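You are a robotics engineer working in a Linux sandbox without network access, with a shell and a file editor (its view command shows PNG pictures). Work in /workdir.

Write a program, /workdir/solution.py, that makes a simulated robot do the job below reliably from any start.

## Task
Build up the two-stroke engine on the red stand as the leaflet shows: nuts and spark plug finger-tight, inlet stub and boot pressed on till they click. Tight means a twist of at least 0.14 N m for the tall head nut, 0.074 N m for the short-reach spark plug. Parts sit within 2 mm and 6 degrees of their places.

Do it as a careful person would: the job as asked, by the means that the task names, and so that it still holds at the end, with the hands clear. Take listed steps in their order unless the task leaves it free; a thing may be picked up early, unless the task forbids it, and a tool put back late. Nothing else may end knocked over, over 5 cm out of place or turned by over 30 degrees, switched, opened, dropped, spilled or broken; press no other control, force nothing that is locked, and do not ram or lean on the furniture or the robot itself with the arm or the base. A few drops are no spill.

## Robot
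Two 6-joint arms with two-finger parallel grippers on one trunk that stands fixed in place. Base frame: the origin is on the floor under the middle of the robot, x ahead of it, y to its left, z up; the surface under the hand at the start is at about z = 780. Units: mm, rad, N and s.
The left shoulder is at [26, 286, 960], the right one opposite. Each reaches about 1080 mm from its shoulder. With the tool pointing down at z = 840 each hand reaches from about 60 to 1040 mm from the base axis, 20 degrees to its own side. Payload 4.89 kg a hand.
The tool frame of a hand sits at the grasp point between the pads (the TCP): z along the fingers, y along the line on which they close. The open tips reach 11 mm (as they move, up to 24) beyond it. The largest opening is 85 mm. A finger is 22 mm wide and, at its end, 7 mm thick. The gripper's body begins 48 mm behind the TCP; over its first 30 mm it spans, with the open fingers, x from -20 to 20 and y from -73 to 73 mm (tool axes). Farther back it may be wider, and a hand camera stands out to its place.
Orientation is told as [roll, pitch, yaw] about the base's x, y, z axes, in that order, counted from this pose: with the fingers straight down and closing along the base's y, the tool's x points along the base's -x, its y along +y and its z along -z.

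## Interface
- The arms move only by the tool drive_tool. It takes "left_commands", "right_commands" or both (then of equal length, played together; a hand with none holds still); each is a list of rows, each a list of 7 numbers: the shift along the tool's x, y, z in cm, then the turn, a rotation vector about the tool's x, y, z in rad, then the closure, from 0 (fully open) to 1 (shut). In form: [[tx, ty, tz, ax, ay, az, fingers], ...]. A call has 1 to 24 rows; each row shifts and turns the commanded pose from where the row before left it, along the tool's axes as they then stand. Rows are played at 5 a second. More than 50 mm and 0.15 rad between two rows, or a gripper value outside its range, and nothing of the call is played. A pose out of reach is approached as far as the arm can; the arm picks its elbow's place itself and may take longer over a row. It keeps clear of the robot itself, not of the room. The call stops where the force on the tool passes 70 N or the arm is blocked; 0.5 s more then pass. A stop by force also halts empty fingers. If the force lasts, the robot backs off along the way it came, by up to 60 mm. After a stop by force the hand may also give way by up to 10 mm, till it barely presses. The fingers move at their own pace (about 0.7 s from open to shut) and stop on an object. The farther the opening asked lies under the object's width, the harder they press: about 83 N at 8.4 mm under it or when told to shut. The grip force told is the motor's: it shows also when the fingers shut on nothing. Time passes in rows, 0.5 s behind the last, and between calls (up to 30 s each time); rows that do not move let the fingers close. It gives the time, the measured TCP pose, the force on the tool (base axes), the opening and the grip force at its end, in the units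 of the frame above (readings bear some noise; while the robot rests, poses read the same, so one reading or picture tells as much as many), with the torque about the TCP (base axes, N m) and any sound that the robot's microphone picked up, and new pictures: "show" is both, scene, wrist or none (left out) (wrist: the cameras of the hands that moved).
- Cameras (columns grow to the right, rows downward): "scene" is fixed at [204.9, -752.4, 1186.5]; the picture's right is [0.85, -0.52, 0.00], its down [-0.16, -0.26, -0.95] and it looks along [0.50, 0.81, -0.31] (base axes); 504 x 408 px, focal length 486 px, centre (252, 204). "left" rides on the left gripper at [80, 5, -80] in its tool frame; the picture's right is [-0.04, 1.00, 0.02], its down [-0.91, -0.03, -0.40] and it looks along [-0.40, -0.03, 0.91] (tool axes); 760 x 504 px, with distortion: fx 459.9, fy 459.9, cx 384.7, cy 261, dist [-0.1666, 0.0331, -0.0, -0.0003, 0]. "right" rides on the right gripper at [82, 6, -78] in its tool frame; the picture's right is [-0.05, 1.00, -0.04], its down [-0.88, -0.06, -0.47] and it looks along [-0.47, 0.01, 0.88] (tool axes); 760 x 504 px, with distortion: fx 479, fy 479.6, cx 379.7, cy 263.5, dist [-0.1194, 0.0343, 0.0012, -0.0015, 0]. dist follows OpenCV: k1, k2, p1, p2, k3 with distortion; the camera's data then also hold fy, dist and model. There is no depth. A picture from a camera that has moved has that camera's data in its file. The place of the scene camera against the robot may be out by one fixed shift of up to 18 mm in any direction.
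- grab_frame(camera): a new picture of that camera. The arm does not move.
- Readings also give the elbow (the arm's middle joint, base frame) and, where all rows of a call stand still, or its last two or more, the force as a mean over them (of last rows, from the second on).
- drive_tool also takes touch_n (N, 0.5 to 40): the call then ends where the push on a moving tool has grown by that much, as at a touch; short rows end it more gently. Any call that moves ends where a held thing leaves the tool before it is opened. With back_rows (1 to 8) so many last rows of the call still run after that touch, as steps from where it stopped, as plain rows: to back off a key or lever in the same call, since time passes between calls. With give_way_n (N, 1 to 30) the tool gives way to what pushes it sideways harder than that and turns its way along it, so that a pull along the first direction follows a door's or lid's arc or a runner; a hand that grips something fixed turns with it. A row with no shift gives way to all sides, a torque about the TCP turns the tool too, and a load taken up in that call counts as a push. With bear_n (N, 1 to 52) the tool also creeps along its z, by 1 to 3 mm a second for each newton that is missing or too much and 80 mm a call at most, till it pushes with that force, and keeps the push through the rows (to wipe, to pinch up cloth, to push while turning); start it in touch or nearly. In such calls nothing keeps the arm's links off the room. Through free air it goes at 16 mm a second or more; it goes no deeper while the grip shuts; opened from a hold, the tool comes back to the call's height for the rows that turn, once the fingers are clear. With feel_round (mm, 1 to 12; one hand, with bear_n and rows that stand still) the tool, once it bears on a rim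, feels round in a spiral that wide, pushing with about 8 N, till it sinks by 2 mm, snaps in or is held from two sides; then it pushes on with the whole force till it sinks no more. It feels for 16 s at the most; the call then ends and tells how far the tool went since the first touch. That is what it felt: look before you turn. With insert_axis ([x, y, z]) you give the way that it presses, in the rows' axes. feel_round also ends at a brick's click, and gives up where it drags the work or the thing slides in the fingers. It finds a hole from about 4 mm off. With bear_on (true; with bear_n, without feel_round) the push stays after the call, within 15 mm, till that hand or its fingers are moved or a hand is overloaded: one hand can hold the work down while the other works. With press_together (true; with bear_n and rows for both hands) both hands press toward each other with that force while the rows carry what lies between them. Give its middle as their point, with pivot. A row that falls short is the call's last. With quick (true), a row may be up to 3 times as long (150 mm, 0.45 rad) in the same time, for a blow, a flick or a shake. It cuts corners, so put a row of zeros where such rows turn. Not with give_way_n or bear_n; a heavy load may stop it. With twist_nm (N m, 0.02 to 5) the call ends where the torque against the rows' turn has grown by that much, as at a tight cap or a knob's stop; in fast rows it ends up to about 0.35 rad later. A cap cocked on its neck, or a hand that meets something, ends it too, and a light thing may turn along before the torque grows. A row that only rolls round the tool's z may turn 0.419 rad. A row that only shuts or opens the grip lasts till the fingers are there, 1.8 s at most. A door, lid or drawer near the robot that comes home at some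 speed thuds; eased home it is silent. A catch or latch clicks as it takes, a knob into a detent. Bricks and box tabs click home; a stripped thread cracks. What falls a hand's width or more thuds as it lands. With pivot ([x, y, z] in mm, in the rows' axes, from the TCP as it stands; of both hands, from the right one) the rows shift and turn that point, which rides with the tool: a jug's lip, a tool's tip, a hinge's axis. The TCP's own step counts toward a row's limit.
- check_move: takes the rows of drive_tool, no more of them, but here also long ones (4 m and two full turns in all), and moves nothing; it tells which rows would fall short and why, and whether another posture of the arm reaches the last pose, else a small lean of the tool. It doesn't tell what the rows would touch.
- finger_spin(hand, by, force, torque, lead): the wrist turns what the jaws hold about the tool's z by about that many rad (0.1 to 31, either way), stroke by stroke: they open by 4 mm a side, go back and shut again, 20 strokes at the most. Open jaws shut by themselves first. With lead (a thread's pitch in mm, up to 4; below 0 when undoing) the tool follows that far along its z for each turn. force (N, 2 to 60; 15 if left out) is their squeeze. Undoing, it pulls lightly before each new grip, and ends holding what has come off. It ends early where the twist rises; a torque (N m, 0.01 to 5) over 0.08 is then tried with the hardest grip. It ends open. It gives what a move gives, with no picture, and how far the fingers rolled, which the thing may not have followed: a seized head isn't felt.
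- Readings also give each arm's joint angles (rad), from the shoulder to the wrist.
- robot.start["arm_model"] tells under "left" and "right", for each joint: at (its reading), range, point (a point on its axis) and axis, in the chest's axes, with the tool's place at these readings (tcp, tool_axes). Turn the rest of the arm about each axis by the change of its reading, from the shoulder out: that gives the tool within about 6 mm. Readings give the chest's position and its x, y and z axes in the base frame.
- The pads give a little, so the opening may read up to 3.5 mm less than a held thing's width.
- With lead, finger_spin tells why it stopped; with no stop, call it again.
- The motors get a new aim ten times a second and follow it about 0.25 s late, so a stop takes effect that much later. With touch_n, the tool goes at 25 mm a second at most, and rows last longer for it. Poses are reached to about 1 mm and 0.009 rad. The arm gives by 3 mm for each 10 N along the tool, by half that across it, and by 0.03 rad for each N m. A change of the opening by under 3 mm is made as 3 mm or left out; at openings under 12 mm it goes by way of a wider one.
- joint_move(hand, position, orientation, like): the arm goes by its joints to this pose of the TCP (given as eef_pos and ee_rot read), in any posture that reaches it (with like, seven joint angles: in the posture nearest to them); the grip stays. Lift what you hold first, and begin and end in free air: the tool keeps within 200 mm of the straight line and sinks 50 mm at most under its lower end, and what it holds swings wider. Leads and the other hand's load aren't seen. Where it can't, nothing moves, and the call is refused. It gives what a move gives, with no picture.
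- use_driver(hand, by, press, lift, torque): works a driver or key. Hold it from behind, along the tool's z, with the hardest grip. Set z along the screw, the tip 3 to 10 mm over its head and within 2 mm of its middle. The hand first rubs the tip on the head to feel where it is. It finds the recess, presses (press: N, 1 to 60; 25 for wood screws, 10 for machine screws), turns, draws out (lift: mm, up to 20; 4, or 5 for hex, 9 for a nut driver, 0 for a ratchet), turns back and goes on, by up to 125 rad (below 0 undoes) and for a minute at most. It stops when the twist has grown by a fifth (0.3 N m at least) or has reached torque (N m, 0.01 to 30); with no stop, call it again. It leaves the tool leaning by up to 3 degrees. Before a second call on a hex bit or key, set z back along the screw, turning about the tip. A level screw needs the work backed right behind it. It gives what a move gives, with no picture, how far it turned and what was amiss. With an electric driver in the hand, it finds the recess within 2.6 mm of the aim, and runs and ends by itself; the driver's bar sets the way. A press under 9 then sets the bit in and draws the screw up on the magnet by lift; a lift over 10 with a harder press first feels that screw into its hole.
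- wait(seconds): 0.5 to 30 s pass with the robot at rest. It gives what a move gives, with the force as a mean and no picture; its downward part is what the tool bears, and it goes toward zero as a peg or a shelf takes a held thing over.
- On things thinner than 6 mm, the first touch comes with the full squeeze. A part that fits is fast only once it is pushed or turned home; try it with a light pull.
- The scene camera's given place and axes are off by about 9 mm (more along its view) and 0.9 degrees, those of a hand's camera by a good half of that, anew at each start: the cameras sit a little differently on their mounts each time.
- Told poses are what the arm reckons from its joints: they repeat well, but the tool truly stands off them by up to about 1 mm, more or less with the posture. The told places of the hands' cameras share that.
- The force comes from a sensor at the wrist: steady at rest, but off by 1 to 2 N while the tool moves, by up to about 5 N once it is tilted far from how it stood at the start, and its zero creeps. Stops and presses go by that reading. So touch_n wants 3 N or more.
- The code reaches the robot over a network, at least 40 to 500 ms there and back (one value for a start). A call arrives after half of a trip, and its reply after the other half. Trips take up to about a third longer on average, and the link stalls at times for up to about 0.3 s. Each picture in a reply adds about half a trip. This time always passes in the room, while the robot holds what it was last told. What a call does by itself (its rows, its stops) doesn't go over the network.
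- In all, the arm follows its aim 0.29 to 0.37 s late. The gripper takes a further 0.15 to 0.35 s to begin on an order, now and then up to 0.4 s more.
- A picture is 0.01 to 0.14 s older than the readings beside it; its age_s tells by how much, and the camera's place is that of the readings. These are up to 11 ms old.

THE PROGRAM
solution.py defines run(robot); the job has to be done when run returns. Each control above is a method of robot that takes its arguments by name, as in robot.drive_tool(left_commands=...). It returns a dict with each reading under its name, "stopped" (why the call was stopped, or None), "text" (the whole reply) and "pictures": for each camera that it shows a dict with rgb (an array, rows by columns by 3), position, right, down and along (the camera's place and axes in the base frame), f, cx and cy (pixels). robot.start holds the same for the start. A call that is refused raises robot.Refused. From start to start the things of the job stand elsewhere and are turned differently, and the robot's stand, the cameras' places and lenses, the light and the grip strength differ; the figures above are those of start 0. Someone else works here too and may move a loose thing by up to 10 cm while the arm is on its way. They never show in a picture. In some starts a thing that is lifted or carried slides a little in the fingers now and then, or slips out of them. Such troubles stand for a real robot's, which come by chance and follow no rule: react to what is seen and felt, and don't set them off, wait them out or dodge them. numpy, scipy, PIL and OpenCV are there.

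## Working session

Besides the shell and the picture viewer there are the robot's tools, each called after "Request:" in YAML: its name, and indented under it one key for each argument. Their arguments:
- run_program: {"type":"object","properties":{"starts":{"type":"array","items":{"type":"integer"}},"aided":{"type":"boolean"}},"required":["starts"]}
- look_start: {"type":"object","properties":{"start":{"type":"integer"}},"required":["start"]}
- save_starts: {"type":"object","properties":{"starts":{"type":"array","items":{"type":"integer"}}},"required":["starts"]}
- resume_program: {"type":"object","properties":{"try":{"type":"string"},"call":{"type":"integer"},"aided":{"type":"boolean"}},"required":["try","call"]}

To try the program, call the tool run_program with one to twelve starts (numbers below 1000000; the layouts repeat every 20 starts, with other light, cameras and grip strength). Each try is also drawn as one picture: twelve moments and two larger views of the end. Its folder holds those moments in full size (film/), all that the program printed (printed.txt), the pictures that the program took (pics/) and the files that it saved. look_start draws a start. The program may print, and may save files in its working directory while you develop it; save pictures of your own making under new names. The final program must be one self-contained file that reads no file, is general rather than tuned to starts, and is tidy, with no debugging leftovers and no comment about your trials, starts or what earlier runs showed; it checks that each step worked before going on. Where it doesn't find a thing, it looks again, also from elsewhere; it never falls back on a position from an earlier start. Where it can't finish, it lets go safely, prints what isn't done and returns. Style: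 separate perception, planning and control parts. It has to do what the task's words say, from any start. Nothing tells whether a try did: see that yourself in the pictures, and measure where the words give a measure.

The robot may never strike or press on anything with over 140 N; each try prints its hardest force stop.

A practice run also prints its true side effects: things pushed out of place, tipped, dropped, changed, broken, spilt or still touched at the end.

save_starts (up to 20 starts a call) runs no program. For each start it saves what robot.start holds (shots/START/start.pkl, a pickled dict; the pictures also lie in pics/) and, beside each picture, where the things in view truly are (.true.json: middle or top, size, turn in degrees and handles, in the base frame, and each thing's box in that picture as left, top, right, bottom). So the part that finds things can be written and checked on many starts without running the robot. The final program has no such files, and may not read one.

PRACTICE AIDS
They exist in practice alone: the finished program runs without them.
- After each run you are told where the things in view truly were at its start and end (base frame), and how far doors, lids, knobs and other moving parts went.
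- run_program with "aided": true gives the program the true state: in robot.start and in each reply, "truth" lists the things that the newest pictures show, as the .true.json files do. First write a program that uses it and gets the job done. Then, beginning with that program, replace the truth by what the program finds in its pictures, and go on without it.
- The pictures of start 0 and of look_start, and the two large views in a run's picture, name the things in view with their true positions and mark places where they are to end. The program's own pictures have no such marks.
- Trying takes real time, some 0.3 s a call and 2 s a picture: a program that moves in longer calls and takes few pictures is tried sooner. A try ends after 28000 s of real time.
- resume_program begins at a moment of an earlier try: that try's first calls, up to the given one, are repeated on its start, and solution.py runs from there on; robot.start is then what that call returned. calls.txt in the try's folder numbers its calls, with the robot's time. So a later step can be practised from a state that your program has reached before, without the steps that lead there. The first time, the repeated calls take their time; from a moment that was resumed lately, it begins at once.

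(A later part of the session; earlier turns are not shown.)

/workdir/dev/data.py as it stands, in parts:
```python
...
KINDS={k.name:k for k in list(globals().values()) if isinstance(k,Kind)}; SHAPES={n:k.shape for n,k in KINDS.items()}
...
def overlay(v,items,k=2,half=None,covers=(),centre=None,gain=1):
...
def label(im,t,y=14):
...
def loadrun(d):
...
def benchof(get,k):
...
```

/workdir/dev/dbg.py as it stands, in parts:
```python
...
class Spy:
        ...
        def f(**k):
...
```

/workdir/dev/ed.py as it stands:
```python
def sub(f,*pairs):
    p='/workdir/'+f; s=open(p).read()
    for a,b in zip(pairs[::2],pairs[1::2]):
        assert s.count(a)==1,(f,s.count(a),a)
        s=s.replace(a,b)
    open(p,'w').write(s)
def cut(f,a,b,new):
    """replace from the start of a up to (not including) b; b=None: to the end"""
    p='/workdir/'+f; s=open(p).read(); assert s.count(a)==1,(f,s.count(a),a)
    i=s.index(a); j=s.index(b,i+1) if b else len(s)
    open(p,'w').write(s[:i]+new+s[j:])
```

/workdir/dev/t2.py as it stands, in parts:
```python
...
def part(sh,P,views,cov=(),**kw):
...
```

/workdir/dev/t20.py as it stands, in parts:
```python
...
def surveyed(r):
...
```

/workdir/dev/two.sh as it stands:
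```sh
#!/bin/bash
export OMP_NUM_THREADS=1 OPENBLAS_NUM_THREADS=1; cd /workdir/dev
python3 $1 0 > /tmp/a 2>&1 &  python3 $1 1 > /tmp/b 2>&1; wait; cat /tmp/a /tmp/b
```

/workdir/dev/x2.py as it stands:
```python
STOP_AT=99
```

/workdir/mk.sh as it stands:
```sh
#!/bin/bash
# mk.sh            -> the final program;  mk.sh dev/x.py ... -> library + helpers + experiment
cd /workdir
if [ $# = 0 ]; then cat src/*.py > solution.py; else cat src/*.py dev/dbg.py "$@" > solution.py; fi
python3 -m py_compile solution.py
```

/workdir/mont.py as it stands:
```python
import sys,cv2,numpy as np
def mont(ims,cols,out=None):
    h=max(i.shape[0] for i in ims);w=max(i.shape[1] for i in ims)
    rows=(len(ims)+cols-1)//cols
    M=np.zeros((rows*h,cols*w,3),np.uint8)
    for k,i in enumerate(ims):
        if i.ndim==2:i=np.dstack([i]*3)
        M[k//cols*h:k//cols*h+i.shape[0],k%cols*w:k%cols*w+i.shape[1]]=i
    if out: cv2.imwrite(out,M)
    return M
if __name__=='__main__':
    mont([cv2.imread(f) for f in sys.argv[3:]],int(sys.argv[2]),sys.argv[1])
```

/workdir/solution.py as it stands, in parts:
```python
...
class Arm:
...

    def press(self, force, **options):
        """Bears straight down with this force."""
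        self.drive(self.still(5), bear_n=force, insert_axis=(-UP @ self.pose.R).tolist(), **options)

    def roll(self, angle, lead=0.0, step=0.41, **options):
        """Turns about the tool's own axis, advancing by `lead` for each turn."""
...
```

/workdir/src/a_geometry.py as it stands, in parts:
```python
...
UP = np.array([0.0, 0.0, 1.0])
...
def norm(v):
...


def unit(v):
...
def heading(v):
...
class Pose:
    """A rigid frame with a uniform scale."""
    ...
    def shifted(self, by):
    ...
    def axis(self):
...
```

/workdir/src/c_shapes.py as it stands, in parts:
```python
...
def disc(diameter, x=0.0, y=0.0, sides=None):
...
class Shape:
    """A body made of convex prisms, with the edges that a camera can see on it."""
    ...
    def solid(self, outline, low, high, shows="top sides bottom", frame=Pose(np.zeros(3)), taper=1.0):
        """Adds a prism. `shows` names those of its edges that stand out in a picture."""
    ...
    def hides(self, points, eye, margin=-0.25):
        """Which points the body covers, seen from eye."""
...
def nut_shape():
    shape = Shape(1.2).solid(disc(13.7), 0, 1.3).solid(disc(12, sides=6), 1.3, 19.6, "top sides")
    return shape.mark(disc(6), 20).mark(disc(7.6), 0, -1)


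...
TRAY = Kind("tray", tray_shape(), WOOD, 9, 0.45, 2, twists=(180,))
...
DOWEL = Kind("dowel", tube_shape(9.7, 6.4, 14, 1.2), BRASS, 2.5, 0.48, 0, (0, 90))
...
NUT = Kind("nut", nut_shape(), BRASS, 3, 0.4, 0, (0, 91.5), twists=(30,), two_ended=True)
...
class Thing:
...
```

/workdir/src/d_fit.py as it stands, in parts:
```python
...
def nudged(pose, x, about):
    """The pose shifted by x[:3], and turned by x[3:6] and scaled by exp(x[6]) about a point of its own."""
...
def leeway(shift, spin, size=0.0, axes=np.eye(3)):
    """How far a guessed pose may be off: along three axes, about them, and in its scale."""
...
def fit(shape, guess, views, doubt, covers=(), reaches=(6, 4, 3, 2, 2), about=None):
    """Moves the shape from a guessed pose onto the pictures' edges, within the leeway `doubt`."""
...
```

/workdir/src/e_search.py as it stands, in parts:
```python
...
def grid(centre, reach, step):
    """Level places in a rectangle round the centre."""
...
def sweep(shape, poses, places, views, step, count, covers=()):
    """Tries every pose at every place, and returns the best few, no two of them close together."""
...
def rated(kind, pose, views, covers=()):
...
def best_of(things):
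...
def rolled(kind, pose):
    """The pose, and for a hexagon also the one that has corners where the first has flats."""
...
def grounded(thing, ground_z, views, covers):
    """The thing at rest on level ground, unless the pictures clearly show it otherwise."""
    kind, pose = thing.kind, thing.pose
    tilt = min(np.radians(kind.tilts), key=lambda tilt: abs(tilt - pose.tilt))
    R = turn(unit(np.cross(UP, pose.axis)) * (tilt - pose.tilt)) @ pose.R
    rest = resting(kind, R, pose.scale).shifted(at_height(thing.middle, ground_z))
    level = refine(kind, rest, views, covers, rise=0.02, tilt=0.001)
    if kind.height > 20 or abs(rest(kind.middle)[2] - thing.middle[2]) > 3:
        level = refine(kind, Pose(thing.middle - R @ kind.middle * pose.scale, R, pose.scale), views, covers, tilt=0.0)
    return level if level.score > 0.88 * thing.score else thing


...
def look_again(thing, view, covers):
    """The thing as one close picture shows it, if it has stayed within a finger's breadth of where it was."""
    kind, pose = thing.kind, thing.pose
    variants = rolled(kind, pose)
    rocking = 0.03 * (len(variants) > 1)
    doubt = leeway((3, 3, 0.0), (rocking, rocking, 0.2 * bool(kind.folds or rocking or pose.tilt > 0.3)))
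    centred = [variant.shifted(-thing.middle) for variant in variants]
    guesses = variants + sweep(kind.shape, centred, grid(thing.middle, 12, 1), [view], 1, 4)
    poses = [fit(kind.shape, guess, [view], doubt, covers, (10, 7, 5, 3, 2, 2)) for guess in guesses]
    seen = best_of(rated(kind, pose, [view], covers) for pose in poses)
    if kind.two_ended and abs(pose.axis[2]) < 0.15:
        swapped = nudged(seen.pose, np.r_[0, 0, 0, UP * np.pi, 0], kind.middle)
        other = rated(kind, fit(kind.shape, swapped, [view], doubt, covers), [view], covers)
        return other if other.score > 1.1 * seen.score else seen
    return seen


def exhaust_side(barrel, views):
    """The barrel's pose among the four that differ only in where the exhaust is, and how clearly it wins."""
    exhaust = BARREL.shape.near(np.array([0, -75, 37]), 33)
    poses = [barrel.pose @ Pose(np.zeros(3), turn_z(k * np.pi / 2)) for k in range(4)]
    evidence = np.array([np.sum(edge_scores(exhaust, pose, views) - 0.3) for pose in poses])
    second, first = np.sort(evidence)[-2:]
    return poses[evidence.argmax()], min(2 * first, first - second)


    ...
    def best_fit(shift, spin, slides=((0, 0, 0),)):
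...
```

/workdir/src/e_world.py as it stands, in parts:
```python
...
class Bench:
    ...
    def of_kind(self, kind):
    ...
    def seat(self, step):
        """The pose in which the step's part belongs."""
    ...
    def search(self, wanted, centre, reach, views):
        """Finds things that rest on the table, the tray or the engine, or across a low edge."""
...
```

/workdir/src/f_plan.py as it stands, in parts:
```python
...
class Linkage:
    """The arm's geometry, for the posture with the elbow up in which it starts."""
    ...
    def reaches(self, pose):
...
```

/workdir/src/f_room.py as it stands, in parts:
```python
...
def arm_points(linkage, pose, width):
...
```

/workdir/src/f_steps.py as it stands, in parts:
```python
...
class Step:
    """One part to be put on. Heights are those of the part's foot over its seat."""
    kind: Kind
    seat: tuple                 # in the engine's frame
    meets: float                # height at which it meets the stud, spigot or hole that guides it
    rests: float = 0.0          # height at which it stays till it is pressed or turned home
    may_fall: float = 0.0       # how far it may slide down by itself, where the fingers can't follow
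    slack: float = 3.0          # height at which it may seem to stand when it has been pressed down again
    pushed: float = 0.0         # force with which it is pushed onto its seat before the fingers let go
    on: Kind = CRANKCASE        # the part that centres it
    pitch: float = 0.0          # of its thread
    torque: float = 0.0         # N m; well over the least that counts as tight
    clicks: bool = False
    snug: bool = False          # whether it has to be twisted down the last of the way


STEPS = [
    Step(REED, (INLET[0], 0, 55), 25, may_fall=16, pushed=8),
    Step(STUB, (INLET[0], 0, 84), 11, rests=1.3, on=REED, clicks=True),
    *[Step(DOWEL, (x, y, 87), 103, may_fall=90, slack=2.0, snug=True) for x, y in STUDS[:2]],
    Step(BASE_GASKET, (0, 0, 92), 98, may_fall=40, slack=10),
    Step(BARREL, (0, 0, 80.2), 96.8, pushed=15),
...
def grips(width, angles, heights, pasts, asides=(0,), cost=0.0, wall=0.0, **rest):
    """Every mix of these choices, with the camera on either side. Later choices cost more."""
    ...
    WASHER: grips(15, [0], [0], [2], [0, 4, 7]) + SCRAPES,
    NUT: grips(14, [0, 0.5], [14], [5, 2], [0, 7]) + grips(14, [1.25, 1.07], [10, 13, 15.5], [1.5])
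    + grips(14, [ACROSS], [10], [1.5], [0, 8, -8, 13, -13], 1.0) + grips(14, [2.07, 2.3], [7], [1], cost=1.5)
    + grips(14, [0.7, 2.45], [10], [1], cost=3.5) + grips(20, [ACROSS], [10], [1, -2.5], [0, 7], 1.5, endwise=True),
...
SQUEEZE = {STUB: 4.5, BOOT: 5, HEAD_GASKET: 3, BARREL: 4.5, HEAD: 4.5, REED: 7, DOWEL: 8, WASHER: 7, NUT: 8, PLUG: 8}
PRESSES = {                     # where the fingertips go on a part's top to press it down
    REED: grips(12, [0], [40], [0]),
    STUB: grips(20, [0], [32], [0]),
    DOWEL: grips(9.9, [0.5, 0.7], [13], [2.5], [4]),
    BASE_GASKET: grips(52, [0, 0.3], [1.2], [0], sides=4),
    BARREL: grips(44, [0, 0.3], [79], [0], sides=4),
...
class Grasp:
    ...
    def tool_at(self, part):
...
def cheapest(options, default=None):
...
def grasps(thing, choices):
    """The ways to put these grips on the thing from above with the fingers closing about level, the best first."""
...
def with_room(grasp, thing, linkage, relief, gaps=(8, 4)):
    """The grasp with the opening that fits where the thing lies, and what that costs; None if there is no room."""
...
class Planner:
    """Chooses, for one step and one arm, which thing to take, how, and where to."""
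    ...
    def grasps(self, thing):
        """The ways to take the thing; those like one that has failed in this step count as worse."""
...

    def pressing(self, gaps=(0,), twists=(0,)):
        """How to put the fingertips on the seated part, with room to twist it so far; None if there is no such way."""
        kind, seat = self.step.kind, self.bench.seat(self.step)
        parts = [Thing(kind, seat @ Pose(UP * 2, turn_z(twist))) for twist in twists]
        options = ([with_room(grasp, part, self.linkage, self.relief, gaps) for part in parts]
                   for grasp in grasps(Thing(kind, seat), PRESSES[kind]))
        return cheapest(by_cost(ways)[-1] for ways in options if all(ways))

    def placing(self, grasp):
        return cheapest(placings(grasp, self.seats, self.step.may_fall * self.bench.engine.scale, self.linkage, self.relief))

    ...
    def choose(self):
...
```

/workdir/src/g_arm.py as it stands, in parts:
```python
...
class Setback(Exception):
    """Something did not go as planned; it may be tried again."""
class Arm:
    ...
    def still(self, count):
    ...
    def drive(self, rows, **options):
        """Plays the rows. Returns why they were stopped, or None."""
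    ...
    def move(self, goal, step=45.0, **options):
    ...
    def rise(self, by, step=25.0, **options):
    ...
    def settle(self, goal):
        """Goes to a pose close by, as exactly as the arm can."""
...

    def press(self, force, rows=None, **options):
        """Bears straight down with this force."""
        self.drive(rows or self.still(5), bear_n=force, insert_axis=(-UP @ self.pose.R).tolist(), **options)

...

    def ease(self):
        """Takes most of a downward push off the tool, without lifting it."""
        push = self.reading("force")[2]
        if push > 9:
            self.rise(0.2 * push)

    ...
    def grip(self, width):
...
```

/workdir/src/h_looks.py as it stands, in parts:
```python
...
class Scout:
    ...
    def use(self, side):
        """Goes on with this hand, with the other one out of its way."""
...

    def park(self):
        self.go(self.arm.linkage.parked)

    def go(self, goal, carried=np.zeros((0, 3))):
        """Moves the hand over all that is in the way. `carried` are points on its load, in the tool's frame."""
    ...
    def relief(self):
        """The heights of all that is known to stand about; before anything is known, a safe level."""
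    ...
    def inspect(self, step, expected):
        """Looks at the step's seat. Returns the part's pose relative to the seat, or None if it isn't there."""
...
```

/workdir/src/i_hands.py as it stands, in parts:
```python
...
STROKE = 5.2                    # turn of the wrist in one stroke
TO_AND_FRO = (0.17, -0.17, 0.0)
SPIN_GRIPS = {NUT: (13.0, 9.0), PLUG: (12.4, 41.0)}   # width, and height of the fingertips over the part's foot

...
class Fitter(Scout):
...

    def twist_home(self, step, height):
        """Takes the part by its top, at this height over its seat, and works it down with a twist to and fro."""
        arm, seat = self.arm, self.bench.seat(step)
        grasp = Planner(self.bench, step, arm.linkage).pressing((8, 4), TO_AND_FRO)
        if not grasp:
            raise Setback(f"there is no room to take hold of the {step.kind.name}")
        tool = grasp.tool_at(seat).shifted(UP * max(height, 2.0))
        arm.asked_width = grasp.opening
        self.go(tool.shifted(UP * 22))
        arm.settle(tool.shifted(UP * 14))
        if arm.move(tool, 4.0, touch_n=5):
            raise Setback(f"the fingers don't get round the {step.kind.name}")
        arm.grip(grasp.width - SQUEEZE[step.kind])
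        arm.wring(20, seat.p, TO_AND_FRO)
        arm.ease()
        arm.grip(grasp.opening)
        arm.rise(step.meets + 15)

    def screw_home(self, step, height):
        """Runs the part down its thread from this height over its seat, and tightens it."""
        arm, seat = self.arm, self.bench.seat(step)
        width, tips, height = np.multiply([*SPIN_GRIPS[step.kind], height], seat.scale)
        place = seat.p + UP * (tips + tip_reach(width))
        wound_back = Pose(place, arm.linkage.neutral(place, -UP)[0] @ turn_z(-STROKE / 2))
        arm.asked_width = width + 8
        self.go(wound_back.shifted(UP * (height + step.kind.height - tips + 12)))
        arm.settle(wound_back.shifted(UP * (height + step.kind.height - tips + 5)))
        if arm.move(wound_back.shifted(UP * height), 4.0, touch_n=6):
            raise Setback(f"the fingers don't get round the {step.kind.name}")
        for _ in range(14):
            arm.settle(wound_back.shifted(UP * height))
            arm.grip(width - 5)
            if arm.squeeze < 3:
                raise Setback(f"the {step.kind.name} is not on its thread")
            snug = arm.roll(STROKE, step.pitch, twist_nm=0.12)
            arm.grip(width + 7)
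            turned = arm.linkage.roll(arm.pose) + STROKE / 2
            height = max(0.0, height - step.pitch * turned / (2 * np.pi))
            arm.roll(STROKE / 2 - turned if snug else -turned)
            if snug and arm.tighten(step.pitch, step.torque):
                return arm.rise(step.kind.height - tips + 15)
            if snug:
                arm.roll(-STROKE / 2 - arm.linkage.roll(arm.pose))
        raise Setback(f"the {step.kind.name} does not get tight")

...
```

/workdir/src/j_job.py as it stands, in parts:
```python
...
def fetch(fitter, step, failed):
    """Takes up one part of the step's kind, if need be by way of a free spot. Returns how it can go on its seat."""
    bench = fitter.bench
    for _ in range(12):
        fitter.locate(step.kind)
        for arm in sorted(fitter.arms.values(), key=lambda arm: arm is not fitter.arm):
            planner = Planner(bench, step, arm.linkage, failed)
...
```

```bash
cd /workdir && cat dev/t20.py | head -20; python3 - <<'EOF'
import sys; sys.path.insert(0,'dev')
from ed import *
sub('src/c_shapes.py','solid(disc(12, sides=6), 1.3, 19.6, "top sides")','solid(disc(12, sides=6), 2.0, 19.6)')
sub('src/f_steps.py','''grips(14, [1.25, 1.07], [10, 13, 15.5], [1.5])
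''','''grips(14, [1.25, 1.07], [10, 13], [1.5])
    + grips(14, [1.25, 1.07], [15.5], [1.5], cost=7.0)
''')
sub('src/e_search.py','''        other = rated(kind, fit(kind.shape, swapped, [view], doubt, covers), [view], covers)
        return other if other.score > 1.1 * seen.score else seen
''','''        other = best_fit(rolled(kind, swapped))
        return other if other.score > 1.03 * seen.score else seen
''','''    poses = [fit(kind.shape, guess, [view], doubt, covers, (10, 7, 5, 3, 2, 2)) for guess in guesses]
    seen = best_of(rated(kind, pose, [view], covers) for pose in poses)
''','',
'''    guesses = variants + sweep(kind.shape, centred, grid(thing.middle, 12, 1), [view], 1, 4)
''','''    seen = best_fit(variants + sweep(kind.shape, centred, grid(thing.middle, 12, 1), [view], 1, 4))
''',
'''    kind, pose = thing.kind, thing.pose
    variants = rolled(kind, pose)
''','''    def best_fit(guesses):
        poses = [fit(kind.shape, guess, [view], doubt, covers, (10, 7, 5, 3, 2, 2)) for guess in guesses]
        return best_of(rated(kind, pose, [view], covers) for pose in poses)

    kind, pose = thing.kind, thing.pose
    variants = rolled(kind, pose)
''')
EOF
cat > dev/t44.py <<'EOF'
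# look_again from the right and from the swapped direction, on all recorded close looks that led to a grip
from data import *
bad=n=0
for d in sorted(glob.glob('/workdir/runs/035_*')+glob.glob('/workdir/runs/026_*'))[int(sys.argv[1])::2]:
    if not os.path.exists(d+'/log.pkl'): continue
    g=loadrun(os.path.basename(d)); L=g.L['log']
    for i,e in enumerate(L[:-1]):
        if any(f[0]=='again' and KINDS[f[1]].two_ended for f in e['fits']) and (any(f[0]=='hand' for f in L[i+1]['fits']) or ('214' in d and i==107)):
            v=g(i); _,k,p,sc=v.fits[-1]; k=KINDS[k]
            if abs(p.axis[2])>.15: continue
            for sw in (0,1):
                s=look_again(Thing(k,nudged(p,np.r_[2,-2,0,UP*np.pi*sw,0],k.middle)),v,()); n+=1
                if s.pose.axis@p.axis<.9 or norm(s.middle-p(k.middle))>1.2: print(d[-12:],i,k.name,sw,'%.2f %.2f'%(sc,s.score),(s.pose.axis@p.axis).round(1),s.middle-p(k.middle))
print(n)
EOF
time dev/two.sh t44.py
```

```text
# search for dowels and nuts on recorded surveys: true scores (at the true place) and the best false ones
from data import *
RUNS=['021_start%d'%s for s in (0,1,3,4,5,6,7,8,10)]+['023_start12','023_start17','026_start9']+['026_start%d'%s for s in (111,113,114,115,116,117,118,119,101,107)]
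def surveyed(r):
    G=loadrun(r); idx=[i for i,e in enumerate(G.L['log'][:12]) if any(f[0]=='search' for f in e['fits'])]
    V=[G(i) for i in idx]; T={}
    for v in V:
        for t in v.e['truth'] or []:
            if not any(n==t['name'] and norm(np.subtract(c,t['centre']))<7 for n,c in T): T[t['name'],tuple(t['centre'])]=t
    return G,V,list(T.values())
if __name__=='__main__':
  for r in RUNS[int(sys.argv[1])::2]:
    try: G,V,T=surveyed(r); b=benchof(G,0)
    except Exception as e: continue
    b.loose=[t for t in b.loose if t.kind not in (DOWEL,NUT)]; t0=time.time()
    F=b.search({DOWEL:4,NUT:6},b.boards[TRAY].pose.p,210,V); o=[]
    for k,n in ((DOWEL,'holl'),(NUT,'tall')):
        C=[np.array(t['centre']) for t in T if t['name'][:4]==n]; Fk=[f for f in F if f.kind is k]
        o+=['|']+['%.0f'%(100*max([f.score for f in Fk if norm(f.middle-c)<6]+[0])) for c in C]+['(%.0f)'%(f.score*100) for f in Fk if all(norm(f.middle-c)>=6 for c in C)]
    print(r[9:],*o,'t%.0f'%(time.time()-t0),flush=True)
026_start107 128 spark plug 1 0.49 0.33 1.0 [ 7.6  -1.39 -0.04]
026_start113 121 spark plug 1 0.60 0.34 1.0 [-5.53  4.75 -0.04]
026_start117 117 spark plug 1 0.56 0.31 1.0 [ 3.23 -7.27 -0.01]
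026_start119 133 spark plug 1 0.52 0.27 -1.0 [ 7.3  -4.97  0.01]
035_start203 115 spark plug 1 0.57 0.30 1.0 [ 0.9  -6.95  0.02]
035_start205 128 nut 0 0.48 0.51 1.0 [ 0.89  0.98 -0.02]
035_start205 134 spark plug 1 0.61 0.32 1.0 [-2.51  6.78  0.02]
035_start209 121 spark plug 1 0.57 0.34 1.0 [ 3.04  7.04 -0.01]
035_start211 133 spark plug 1 0.63 0.36 1.0 [ 4.02  6.81 -0.08]
035_start211 138 boot 1 0.58 0.34 -1.0 [17.64  2.11  0.  ]
035_start215 95 nut 1 0.56 0.47 -1.0 [-2.83  1.82  0.01]
035_start215 113 spark plug 1 0.51 0.33 1.0 [ 7.43  2.37 -0.03]
035_start217 118 spark plug 1 0.51 0.30 -1.0 [ 3.74 -8.21 -0.04]
146
026_start101 111 spark plug 1 0.57 0.33 -1.0 [-5.12 -6.87  0.  ]
026_start114 133 spark plug 1 0.48 0.31 1.0 [ 4.18  6.43 -0.02]
026_start116 167 nut 0 0.43 0.40 1.0 [ 1.04 -1.06  0.  ]
026_start116 181 spark plug 1 0.47 0.32 1.0 [ 7.65 -2.51 -0.02]
035_start204 105 nut 0 0.37 0.40 1.0 [-1.33 -1.24 -0.  ]
035_start204 105 nut 1 0.37 0.40 1.0 [-1.32 -1.27 -0.01]
035_start204 125 spark plug 1 0.48 0.28 1.0 [ 4.74 -6.61 -0.04]
035_start214 114 nut 1 0.59 0.49 -1.0 [-0.5  -0.15 -0.  ]
035_start214 126 spark plug 1 0.51 0.32 1.0 [ 4.11  6.4  -0.  ]
035_start218 114 nut 0 0.45 0.50 1.0 [ 0.91 -1.08 -0.02]
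035_start218 114 nut 1 0.45 0.44 1.0 [ 2.11 -2.16 -0.01]
035_start218 119 spark plug 1 0.69 0.35 -1.0 [ 10.01 -13.77  -0.  ]
035_start218 121 spark plug 1 0.53 0.31 -1.0 [-6.14 -6.04 -0.02]
96
real	0m12.377s
user	0m20.259s
sys	0m0.597s
```

```bash
cd /workdir && python3 - <<'EOF'
import sys; sys.path.insert(0,'dev')
from ed import *
cut('src/e_search.py','''    def best_fit(guesses):
        poses = [fit(kind.shape, guess, [view], doubt, covers, (10, 7, 5, 3, 2, 2)) for guess in guesses]''','def exhaust_side','''    def best_near(pose):
        variants = rolled(kind, pose)
        centred = [variant.shifted(-thing.middle) for variant in variants]
        guesses = variants + sweep(kind.shape, centred, grid(thing.middle, 12, 1), [view], 1, 4)
        poses = [fit(kind.shape, guess, [view], doubt, covers, (10, 7, 5, 3, 2, 2)) for guess in guesses]
        return best_of(rated(kind, pose, [view], covers) for pose in poses)

    kind = thing.kind
    rocking = 0.03 * (len(rolled(kind, thing.pose)) > 1)
    doubt = leeway((3, 3, 0.0), (rocking, rocking, 0.2 * bool(kind.folds or rocking or thing.pose.tilt > 0.3)))
    seen = best_near(thing.pose)
    if kind.two_ended and abs(thing.pose.axis[2]) < 0.15:
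        swapped = best_near(nudged(thing.pose, np.r_[0, 0, 0, UP * np.pi, 0], kind.middle))
        return swapped if swapped.score > 1.03 * seen.score else seen
    return seen


''')
EOF
dev/two.sh t44.py
```

```text
035_start205 128 nut 0 0.48 0.51 1.0 [ 0.89  0.98 -0.02]
035_start205 128 nut 1 0.48 0.51 1.0 [ 0.89  0.98 -0.02]
146
026_start116 167 nut 0 0.43 0.40 1.0 [ 1.04 -1.06  0.  ]
026_start116 167 nut 1 0.43 0.40 1.0 [ 1.04 -1.06  0.  ]
035_start204 105 nut 0 0.37 0.40 1.0 [-1.33 -1.24 -0.  ]
035_start204 105 nut 1 0.37 0.40 1.0 [-1.33 -1.24 -0.  ]
035_start218 114 nut 0 0.45 0.50 1.0 [ 0.91 -1.08 -0.02]
035_start218 114 nut 1 0.45 0.50 1.0 [ 0.91 -1.08 -0.02]
96
```

```bash
cd /workdir/dev && cat > t45.py <<'EOF'
from data import *
g=loadrun('035_start214'); ims=[]
for i in (107,109):
    v=g(i); p=g(109).fits[-1][2]
    for sw in (0,1):
        q=nudged(p,np.r_[0,0,0,UP*np.pi*sw,0],NUT.middle)
        var=rolled(NUT,q); m=q(NUT.middle)
        G=var+sweep(NUT.shape,[x.shifted(-m) for x in var],grid(m,12,1),[v],1,4)
        t=best_of(rated(NUT,fit(NUT.shape,x,[v],leeway((3,3,0),(.03,.03,.2)),(),(10,7,5,3,2,2)),[v]) for x in G)
        ims.append(label(overlay(v,[(NUT.shape,t.pose)],3,130,gain=1.7),'%d %d %.2f'%(i,sw,t.score)))
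    print(p.p,p.scale,g(108).fits[-1][2].p)
cv2.imwrite('/workdir/v/a.png',np.hstack(ims))
EOF
python3 t45.py; grep -o "tall head nut middle [^;]*" ../runs/035_start214/*.txt | head -4; python3 -c "
from data import *
g=loadrun('035_start214'); b=benchof(g,14); print(b.boards[TRAY].pose.p,[(t.kind.name,t.middle) for t in b.loose])"
```

```text
[ 444.56 -356.78  803.43] 0.9561297849521491 [ 445.05 -356.71  803.36]
[ 444.56 -356.78  803.43] 0.9561297849521491 [ 445.05 -356.71  803.36]
[ 406.14 -259.16  787.75] [('boot', array([ 523.17, -343.72,  806.44])), ('spark plug', array([ 421.85, -369.28,  806.1 ])), ('nut', array([ 453.26, -358.69,  803.19])), ('nut', array([ 346.21, -382.8 ,  797.91]))]
```

View /workdir/v/a.png

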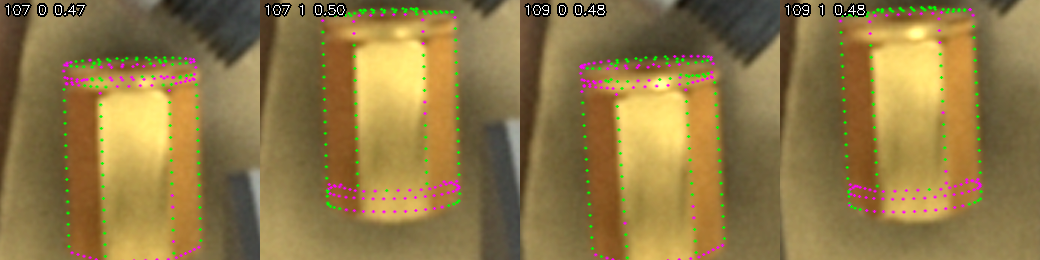

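```bash
cd /workdir && sed -n 76,112p src/c_shapes.py | grep -v "^$"; sed -n 5,22p src/d_fit.py; sed -n 228,258p src/c_shapes.py
```

```text
        return self
    def near(self, point, radius):
        """The same body, with only the edges round a point."""
        part, keep = copy(self), norm(self.edges[:, 0] - point) < radius
        part.edges, part.sharp = self.edges[keep], self.sharp[keep]
        return part
    @cached_property
    def balls(self):
        """The middle and radius of a ball round each prism."""
        middles = np.array([corners.mean(0) for corners in self.corners])
        return middles, np.array([norm(corners - middle).max() for corners, middle in zip(self.corners, middles)])
    def hides(self, points, eye, margin=-0.25):
        """Which points the body covers, seen from eye."""
        hidden = np.zeros(len(points), bool)
        if not len(points):
            return hidden
        sight, centre, (middles, radii) = unit(eye - points), points.mean(0), self.balls
        off_sight = norm(np.cross(middles - centre, unit(eye - centre)))
        for normals, offsets in compress(self.planes, off_sight < radii + norm(points - centre).max()):
            rate = sight @ normals.T
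            rate[np.abs(rate) < 1e-9] = 1e-9
            meet = (offsets + margin - points @ normals.T) / rate
            enter = np.where(rate < 0, meet, 0).max(1)
            hidden |= np.maximum(enter, 0) < np.where(rate > 0, meet, np.inf).min(1)
        return hidden
    def outline_from(self, eye, most=2000):
        """Places and tangents of the edges that are visible from eye."""
        facing = np.einsum("nij,nj->ni", self.edges[:, 2:], eye - self.edges[:, 0]) > 0
        edges = self.edges[np.where(self.sharp, facing.any(1), facing[:, 0] != facing[:, 1])]
        edges = edges[np.linspace(0, len(edges) - 1, min(most, len(edges))).round().astype(int)]
        edges = edges[~self.hides(edges[:, 0], eye)]
        return edges[:, 0], edges[:, 1]
def covered(points, view, covers):
    """Which of the points are hidden behind the covers, each a shape with its pose."""
    hidden = np.zeros(len(points), bool)
    for body, place in covers:
        inside = place.inverse()
        hidden |= body.hides(inside(points), inside(view.pose.p))
    return hidden


def visible_edges(shape, pose, view, covers=()):
    """The shape's edge points in a view: places on the shape, pixels and normals in the picture."""
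    points, tangents = shape.outline_from(pose.inverse()(view.pose.p))
    pixels = view.project(pose(points))
    step = view.project(pose(points + 0.5 * tangents)) - pixels
    keep = view.sees(pixels) & (norm(step) > 0.05 * view.focal[0] / norm(pose.p - view.pose.p))
    keep &= ~covered(pose(points), view, covers)
    return points[keep], pixels[keep], unit(step[keep])[:, ::-1] * [1, -1]

    perches: tuple = (0,)       # heights over the ground at which it rests
    twists: tuple = ()          # degrees round its axis that leave it looking nearly the same
    two_ended: bool = False     # whether it looks nearly the same end for end

    @cached_property
    def height(self):
        return self.shape.skin[:, 2].max()

    @cached_property
    def radius(self):
        return norm(self.shape.skin[:, :2]).max()

    @property
    def middle(self):
        return UP * self.height / 2


GREY, BRASS, WOOD = (0.02, 0.06), (0.2, 0.62), (0.2, 0.42)
CRANKCASE = Kind("crankcase", crankcase_shape(), GREY, 9, 0.5, 1)
TRAY = Kind("tray", tray_shape(), WOOD, 9, 0.45, 2, twists=(180,))
RACK = Kind("rack", rack_shape(), WOOD, 9, 0.45, 1)
TRESTLE = Kind("trestle", Shape(3.0).solid(slab(26, 84), 0, 24, ""), WOOD, 9, 0.45, 2)    # under each gasket
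REED = Kind("reed block", reed_shape(), GREY, 5, 0.5, 2, (0, 54, 72, 180), twists=(90,))
STUB = Kind("inlet stub", stub_shape(), (0.07, 0.13), 4, 0.5, 0, (0, 90), two_ended=True)
DOWEL = Kind("dowel", tube_shape(9.7, 6.4, 14, 1.2), BRASS, 2.5, 0.48, 0, (0, 90))
BASE_GASKET = Kind("base gasket", plate_shape(76, 10, 1.2, 10.6, 49), (-0.38, 0.11), 6, 0.55, 4, perches=(5, 24))
BARREL = Kind("barrel", barrel_shape(), GREY, 6, 0.5, 1, perches=(0, 9), twists=(90, 180, 270))
HEAD_GASKET = Kind("head gasket", plate_shape(76, 10, 1.2, 7, 41.5), (0.55, 0.62), 6, 0.55, 4, perches=(5, 24))
HEAD = Kind("head", head_shape(), GREY, 5, 0.42, 2, perches=(5, 20), twists=(90,))
WASHER = Kind("washer", Shape(1.2).solid(disc(15), 0, 1.6, "top").mark(disc(6.8), 1.6), GREY, 3, 0.55, perches=(0, 9))
NUT = Kind("nut", nut_shape(), BRASS, 3, 0.4, 0, (0, 91.5), twists=(30,), two_ended=True)
```

```bash
cd /workdir/dev && cat > t46.py <<'EOF'
from data import *
D=pickle.load(open('nuts.pkl','rb'))
def of(self,eye,most=2000):
    c=np.einsum("nij,nj->ni", self.edges[:, 2:], unit(eye - self.edges[:, 0])); facing=c>0
    edges = self.edges[np.where(self.sharp, c.max(1)>GR, facing[:, 0] != facing[:, 1])]
    edges = edges[np.linspace(0, len(edges) - 1, min(most, len(edges))).round().astype(int)]
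    edges = edges[~self.hides(edges[:, 0], eye)]
    return edges[:, 0], edges[:, 1]
Shape.outline_from=of
C=[]
for r,i in D+[('035_start214',107)]:
    g=loadrun(r); p=g(109 if i==107 and '214' in r else i).fits[-1][2]
    if abs(p.axis[2])<.3: C.append((r,i,p))
for GR in ((0,.2),(.12,.3))[int(sys.argv[1])]:
    a=[]
    for r,i,p in C:
        v=loadrun(r)(i); sc=[]
        for sw in (0,1):
            q=nudged(p,np.r_[0,0,0,UP*np.pi*sw,0],NUT.middle); var=rolled(NUT,q); m=q(NUT.middle)
            G=var+sweep(NUT.shape,[x.shifted(-m) for x in var],grid(m,12,1),[v],1,4)
            sc.append(max(rated(NUT,fit(NUT.shape,x,[v],leeway((3,3,0),(.03,.03,.2)),(),(10,7,5,3,2,2)),[v]).score for x in G))
        a.append(sc)
    a=np.array(a); q=a[:,0]/a[:,1]; print(GR,a[:,0].mean().round(3),np.sort(q)[:8],np.median(q).round(2),[C[j][0][-3:]+'#%d'%C[j][1] for j in np.argsort(q)[:4]])
EOF
./two.sh t46.py
```

```text
0 0.57 [0.94 1.08 1.12 1.13 1.14 1.14 1.15 1.15] 1.26 ['214#107', '117#105', '214#114', '116#144']
0.2 0.6 [0.9  1.06 1.12 1.13 1.13 1.14 1.14 1.15] 1.23 ['214#107', '214#91', '214#102', '114#117']
0.12 0.583 [0.99 1.05 1.11 1.14 1.14 1.14 1.15 1.17] 1.26 ['214#107', '214#91', '119#123', '117#105']
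0.3 0.615 [1.06 1.11 1.13 1.13 1.14 1.14 1.15 1.15] 1.23 ['214#91', '119#123', '114#92', '214#107']
```

```bash
cd /workdir && sed -i 's/swapped.score > 1.03 \* seen.score/swapped.score > 1.07 * seen.score/' src/e_search.py && cd dev && cat > t47.py <<'EOF'
from t20 import *
D=pickle.load(open('nuts.pkl','rb'))
for r in sorted({r for r,i in D})[int(sys.argv[1])::2]:
    G,V,T=surveyed(r); b=benchof(G,0); old=b.of_kind(NUT); b.loose=[t for t in b.loose if t.kind is not NUT]
    P=[G(i).fits[-1][2] for rr,i in D if rr==r]
    def d(t):
        p=min(P,key=lambda p:norm(p(NUT.middle)-t.middle)); return '?' if norm(p(NUT.middle)-t.middle)>8 else '+' if p.axis@t.pose.axis>0 else '-'
    F=b.search({NUT:5},b.boards[TRAY].pose.p,210,V)
    print(r[-3:],*['%.0f%s'%(f.score*100,d(f)) for f in F],'| old',*['%.0f%s'%(f[3]*100,d(Thing(NUT,f[2]))) for f in V[0].fits if f[1]=='nut'],flush=True)
EOF
./two.sh t47.py
```

```text
101 53+ 52+ 46+ 44+ 28? | old 56- 54+ 45+ 50+
113 60+ 55+ 54+ 53+ 22? | old 63+ 59+ 56+ 57+
116 42+ 39+ 35? 29? 28? | old 43+ 39- 27?
119 56+ 46+ 45+ 44+ | old 57+ 50+ 48+ 46+
204 43+ 38? 36+ 30? 27? | old 44+ 43? 41+ 39+
209 50- 50+ 49+ 47+ | old 53+ 52+ 50- 49+
214 45? 45+ 42+ 40+ 29? | old 50? 48+ 46+ 44+
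217 46+ 44+ 39+ 37+ | old 48+ 47+ 43+ 42-
107 55+ 54+ 50+ 46? 35- | old 60+ 58+ 54? 53+
114 42? 40+ 38+ 35+ | old 46? 44+ 42+ 38+
117 60? 55+ 51+ 48+ 30? | old 59? 57+ 54+ 52+
203 57+ 57+ 54+ 51- | old 61+ 61+ 58+ 58+
205 58+ 58+ 51- 50+ 33? | old 60+ 59+ 56+ 53+
211 54+ 52+ 52+ 49+ | old 59+ 56+ 55+ 55+
215 55+ 55+ 53+ 51+ | old 59+ 57+ 56+ 54+
218 58+ 55+ 54+ 47- 26? | old 60+ 58+ 55+ 54+
```

```bash
cd /workdir && sed -i 's/NUT = Kind("nut", nut_shape(), BRASS, 3, 0.4,/NUT = Kind("nut", nut_shape(), BRASS, 3, 0.375,/' src/c_shapes.py && cd dev && cat > t48.py <<'EOF'
from data import *
R={}
for d in sorted(glob.glob('/workdir/runs/02[136]_*')+glob.glob('/workdir/runs/03[356]_*')):
    if os.path.exists(d+'/log.pkl'): R[int(d.split('start')[1])%20]=os.path.basename(d)
for k,r in sorted(R.items())[int(sys.argv[1])::2]:
    g=loadrun(r); s=min(g.L['states']); b=benchof(g,s); L=Linkage(g.L['states'][s]['model']['right'],np.array([0,0,960.])); o=[]
    for j in (2,3):
        b.fitted={st:Pose(np.array(st.seat,float)) for st in STEPS[:j]}; t=time.time()
        p=Planner(b,STEPS[j],L).pressing((8,4),TO_AND_FRO); o.append(p and '%.1f a%.1f'%(p.cost,p.grip.angle))
    print(k,*o,'%.1fs'%(time.time()-t),end=' | ')
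print()
EOF
./two.sh t48.py
```

```text
0 0.5 a0.5 0.5 a0.5 0.8s | 2 0.5 a0.5 0.5 a0.5 0.7s | 4 0.5 a0.5 0.5 a0.5 0.7s | 6 0.5 a0.5 0.5 a0.5 0.7s | 8 0.5 a0.5 0.5 a0.5 0.7s | 10 0.5 a0.5 0.5 a0.5 0.6s | 12 0.3 a0.5 None 0.5s | 14 0.5 a0.5 0.5 a0.5 0.7s | 16 0.5 a0.5 0.7 a0.5 0.6s | 18 0.5 a0.5 0.5 a0.5 0.6s | 
1 0.5 a0.5 0.5 a0.5 0.8s | 3 0.5 a0.5 0.5 a0.5 0.8s | 5 0.5 a0.5 0.5 a0.5 1.0s | 7 0.5 a0.5 0.5 a0.5 0.6s | 9 0.5 a0.5 0.5 a0.5 0.8s | 11 0.4 a0.5 0.5 a0.5 0.7s | 13 1.0 a0.5 1.0 a0.5 0.7s | 15 0.5 a0.5 0.5 a0.5 0.6s | 17 0.4 a0.5 1.8 a0.5 0.6s | 19 0.3 a0.5 2.5 a-0.5 0.8s | 
```

```bash
cd /workdir/dev && cat > t49.py <<'EOF'
from data import *
for r in ('023_start12','026_start119','035_start217'):
    g=loadrun(r); s=min(g.L['states']); b=benchof(g,s); L=Linkage(g.L['states'][s]['model']['right'],np.array([0,0,960.]))
    b.fitted={st:Pose(np.array(st.seat,float)) for st in STEPS[:3]}
    P=Planner(b,STEPS[3],L); t=P.choose(); print(r,t.cost,t.grasp.grip.angle,t.placing.fall)
    for G in (grips(9.9,[.5,.7],[13],[2.5],[4]),grips(9.9,[.5,.7,.38,.9],[13],[2.5],[4,7])):
        PRESSES[DOWEL]=G; o=[]
        for k in (1,.5,0):
            p=P.pressing((8,4),np.multiply(TO_AND_FRO,k)); o.append(p and '%.1f a%.2f'%(p.cost,p.grip.angle))
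        print(o)
EOF
python3 t49.py; grep -A9 "^STEP 3" ../runs/023_start12/printed.txt | tr -s ' ' | cut -c1-120
```

```text
023_start12 4.345634402958306 0.5 29.326347271400778
[None, None, None]
[None, None, '20.5 a0.50']
026_start119 3.174218502488131 0.5 17.041243733850365
['2.5 a-0.50', '1.7 a-0.50', '1.3 a0.50']
['2.5 a-0.50', '1.7 a-0.50', '1.3 a0.50']
035_start217 2.6445246321893348 0.5 17.911449619059113
['1.8 a0.50', '1.2 a0.50', '0.7 a0.50']
['1.8 a0.50', '1.2 a0.50', '0.7 a0.50']
STEP 3 dowel t 332 call 131 real 395
 plan seat [ 639. -272. 796.] 4.4/0.5 a0.50 h10.5 p2.5 s7 open 8.0 fall 29.3
 again #38 0.59 [-0.01 0.3 0. ] 0 deg
 342 to4 d[-0.2 0.2 -9.2] F[0.8 0.6 0.8] Tz-0.05 w17.1/0 STOP 
 343 to4 d[-0.1 -1.3 -0.4] F[0. 0.1 2.4] Tz-0.10 w17.1/0 
 hand #39 0.75 [-0.55 0.39 0.3 ] [-0.4 0. -0.7] w9.6/72
 hand #40 0.61 [ 0.15 0.01 -0.08] [ 0.3 -0. 0.5] w9.6/72
 follow 0.69 [-0.03 -0.14 -0. ] 0.08
 359 to4.5 d[ 0.2 0.3 -8.6] F[1.9 0.5 1. ] Tz0.11 w9.3/73 
 363 to4.5 d[ 0. 0.3 -63.2] F[2.2 0.5 1.1] Tz0.07 w9.3/72 
```

```bash
cd /workdir/dev && sed -i "s/\['right'\]/['left']/; s/t=P.choose(); print(r,t.cost,t.grasp.grip.angle,t.placing.fall)/print(r,b.seat(STEPS[3]).p,b.engine.p,b.engine.yaw)/" t49.py && python3 t49.py; cat > t50.py <<'EOF'
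from data import *
g=loadrun('023_start12'); s=min(g.L['states']); b=benchof(g,s)
b.fitted={st:Pose(np.array(st.seat,float)) for st in STEPS[:3]}
for side in ('right','left'):
    L=Linkage(g.L['states'][s]['model'][side],np.array([0,0,960.]))
    P=Planner(b,STEPS[3],L); part=Thing(DOWEL,b.seat(STEPS[3]).shifted(UP*2)); o=[]
    for gr in grasps(part,grips(9.9,[.3,.4,.5,.6,.7,.8,.9],[13],[2.5],[0,4,7])):
        tool=gr.tool_at(part.pose)
        if L.reaches(tool) and L.reaches(tool.shifted(UP*40)): o.append((round(P.relief.rise(arm_points(L,tool,14),1.5),1),gr.grip.angle,gr.grip.aside,round(np.degrees(heading(tool.axis)))))
    print(side,sorted(o)[:8])
EOF
python3 t50.py
```

```text
023_start12 [803.24 -14.69 863.6 ] [766.76 -23.28 781.26] -0.5542145489681601
[None, None, '11.9 a0.70']
[None, None, '10.1 a0.90']
026_start119 [721.77 -69.07 869.2 ] [683.94 -76.72 784.4 ] -0.5859292298255635
['20.2 a0.50', '20.2 a0.50', '4.0 a0.70']
['12.4 a0.38', '8.1 a0.90', '4.0 a0.70']
035_start217 [ 797.52 -114.95  860.45] [762.26 -95.22 771.69] -1.2953641627437331
[None, None, '20.8 a0.50']
[None, '22.0 a0.38', '20.8 a0.50']
right [(8.2, -0.4, -4, -32), (8.2, -0.4, -4, 58), (8.2, 0.4, 4, -32), (8.2, 0.4, 4, 58), (8.5, -0.4, -7, -32), (8.5, -0.4, -7, 58), (8.5, 0.4, 7, -32), (8.5, 0.4, 7, 58)]
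left [(-1.8, -0.7, 0, -122), (-1.8, 0.7, 0, -122), (-1.3, -0.8, 0, -122), (-1.3, 0.8, 0, -122), (-0.6, -0.9, 0, -122), (-0.6, 0.9, 0, -122), (5.0, -0.9, -4, -122), (5.0, 0.9, 4, -122)]
```

```bash
cd /workdir && python3 - <<'EOF'
import sys; sys.path.insert(0,'dev')
from ed import *
sub('src/f_steps.py',
'# whether it has to be twisted down the last of the way','# whether it has to be taken again by its top and pushed the last of the way',
'may_fall=90, slack=2.0, snug=True)','may_fall=90, snug=True)',
'DOWEL: grips(9.9, [0.5, 0.7], [13], [2.5], [4]),','DOWEL: grips(9.9, [0.5, 0.7], [13], [2.5], [4, 0]),')
cut('src/f_steps.py','    def pressing(self','    def placing(self','''    def pressing(self, gaps=(0,)):
        """How to put the fingertips on the seated part; None if there is no room for that."""
        part = Thing(self.step.kind, self.bench.seat(self.step).shifted(UP * 2))
        options = (with_room(grasp, part, self.linkage, self.relief, gaps) for grasp in grasps(part, PRESSES[part.kind]))
        return cheapest(filter(None, options))

''')
cut('src/g_arm.py','    def press(self','    def ease(self','''    def press(self, force, **options):
        """Bears straight down with this force."""
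        self.drive(self.still(5), bear_n=force, insert_axis=(-UP @ self.pose.R).tolist(), **options)

''')
sub('src/i_hands.py','TO_AND_FRO = (0.17, -0.17, 0.0)\n','')
cut('src/i_hands.py','    def twist_home(self','    def screw_home(self','''    def push_home(self, step, height):
        """Takes the part by its top, at this height over its seat, and pushes it down in two goes."""
        for arm in self.by_preference():
            grasp = Planner(self.bench, step, arm.linkage).pressing((8, 4))
            if grasp:
                break
        else:
            raise Setback(f"there is no room to take hold of the {step.kind.name}")
        if arm is not self.arm:
            self.use(arm.side)
            self.inspect(step, True)    # each hand sees the engine a little differently
        tool, arm.asked_width = grasp.tool_at(self.bench.seat(step)), grasp.opening
        self.go(tool.shifted(UP * (height + 24)))
        arm.settle(tool.shifted(UP * (height + 16)))
        for force in (14, 30):
            if arm.move(tool.shifted(UP * max(height, 2.0)), 4.0, touch_n=6):
                raise Setback(f"the fingers don't get round the {step.kind.name}")
            arm.grip(grasp.width - SQUEEZE[step.kind])
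            arm.press(force)
            height = arm.pose.p[2] - tool.p[2]
            arm.ease()
            arm.grip(grasp.opening)
        arm.rise(step.meets + 15)

''')
sub('src/h_looks.py','''    def park(self):''','''    def by_preference(self):
        """Both arms, the one in use first."""
        return sorted(self.arms.values(), key=lambda arm: arm is not self.arm)

    def park(self):''')
sub('src/j_job.py','twist_home','push_home','sorted(fitter.arms.values(), key=lambda arm: arm is not fitter.arm)','fitter.by_preference()')
EOF
cd dev; sed -i "s/p=Planner(b,STEPS\[j\],L).pressing((8,4),TO_AND_FRO);/p=Planner(b,STEPS[j],L).pressing((8,4)) or (o.append('L') or Planner(b,STEPS[j],Linkage(g.L['states'][s]['model']['left'],np.array([0,0,960.]))).pressing((8,4)));/; s/'%.1fs'%(time.time()-t),//" t48.py; ./two.sh t48.py
```

```text
0 0.4 a0.5 0.5 a0.5 | 2 0.4 a0.5 0.5 a0.5 | 4 0.4 a0.5 0.5 a0.5 | 6 0.5 a0.5 0.5 a0.5 | 8 0.4 a0.5 0.5 a0.5 | 10 0.5 a0.5 0.5 a0.5 | 12 0.3 a0.5 L 4.2 a0.5 | 14 0.5 a0.5 0.5 a0.5 | 16 0.4 a0.5 0.5 a0.5 | 18 0.4 a0.5 0.5 a0.5 | 
1 0.5 a0.5 0.5 a0.5 | 3 0.5 a0.5 0.5 a0.5 | 5 0.5 a0.5 0.5 a0.5 | 7 0.4 a0.5 0.5 a0.5 | 9 0.5 a0.5 0.5 a0.5 | 11 0.4 a0.5 0.5 a0.5 | 13 0.5 a0.5 0.5 a0.5 | 15 0.4 a0.5 0.5 a0.5 | 17 0.3 a0.5 0.7 a0.5 | 19 0.3 a0.5 1.3 a0.5 | 
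```

```bash
cd /workdir; ./mk.sh dev/x2.py; pkill -f "seq 400"; ps aux | grep -c "python3 t"
```

```text
1
```

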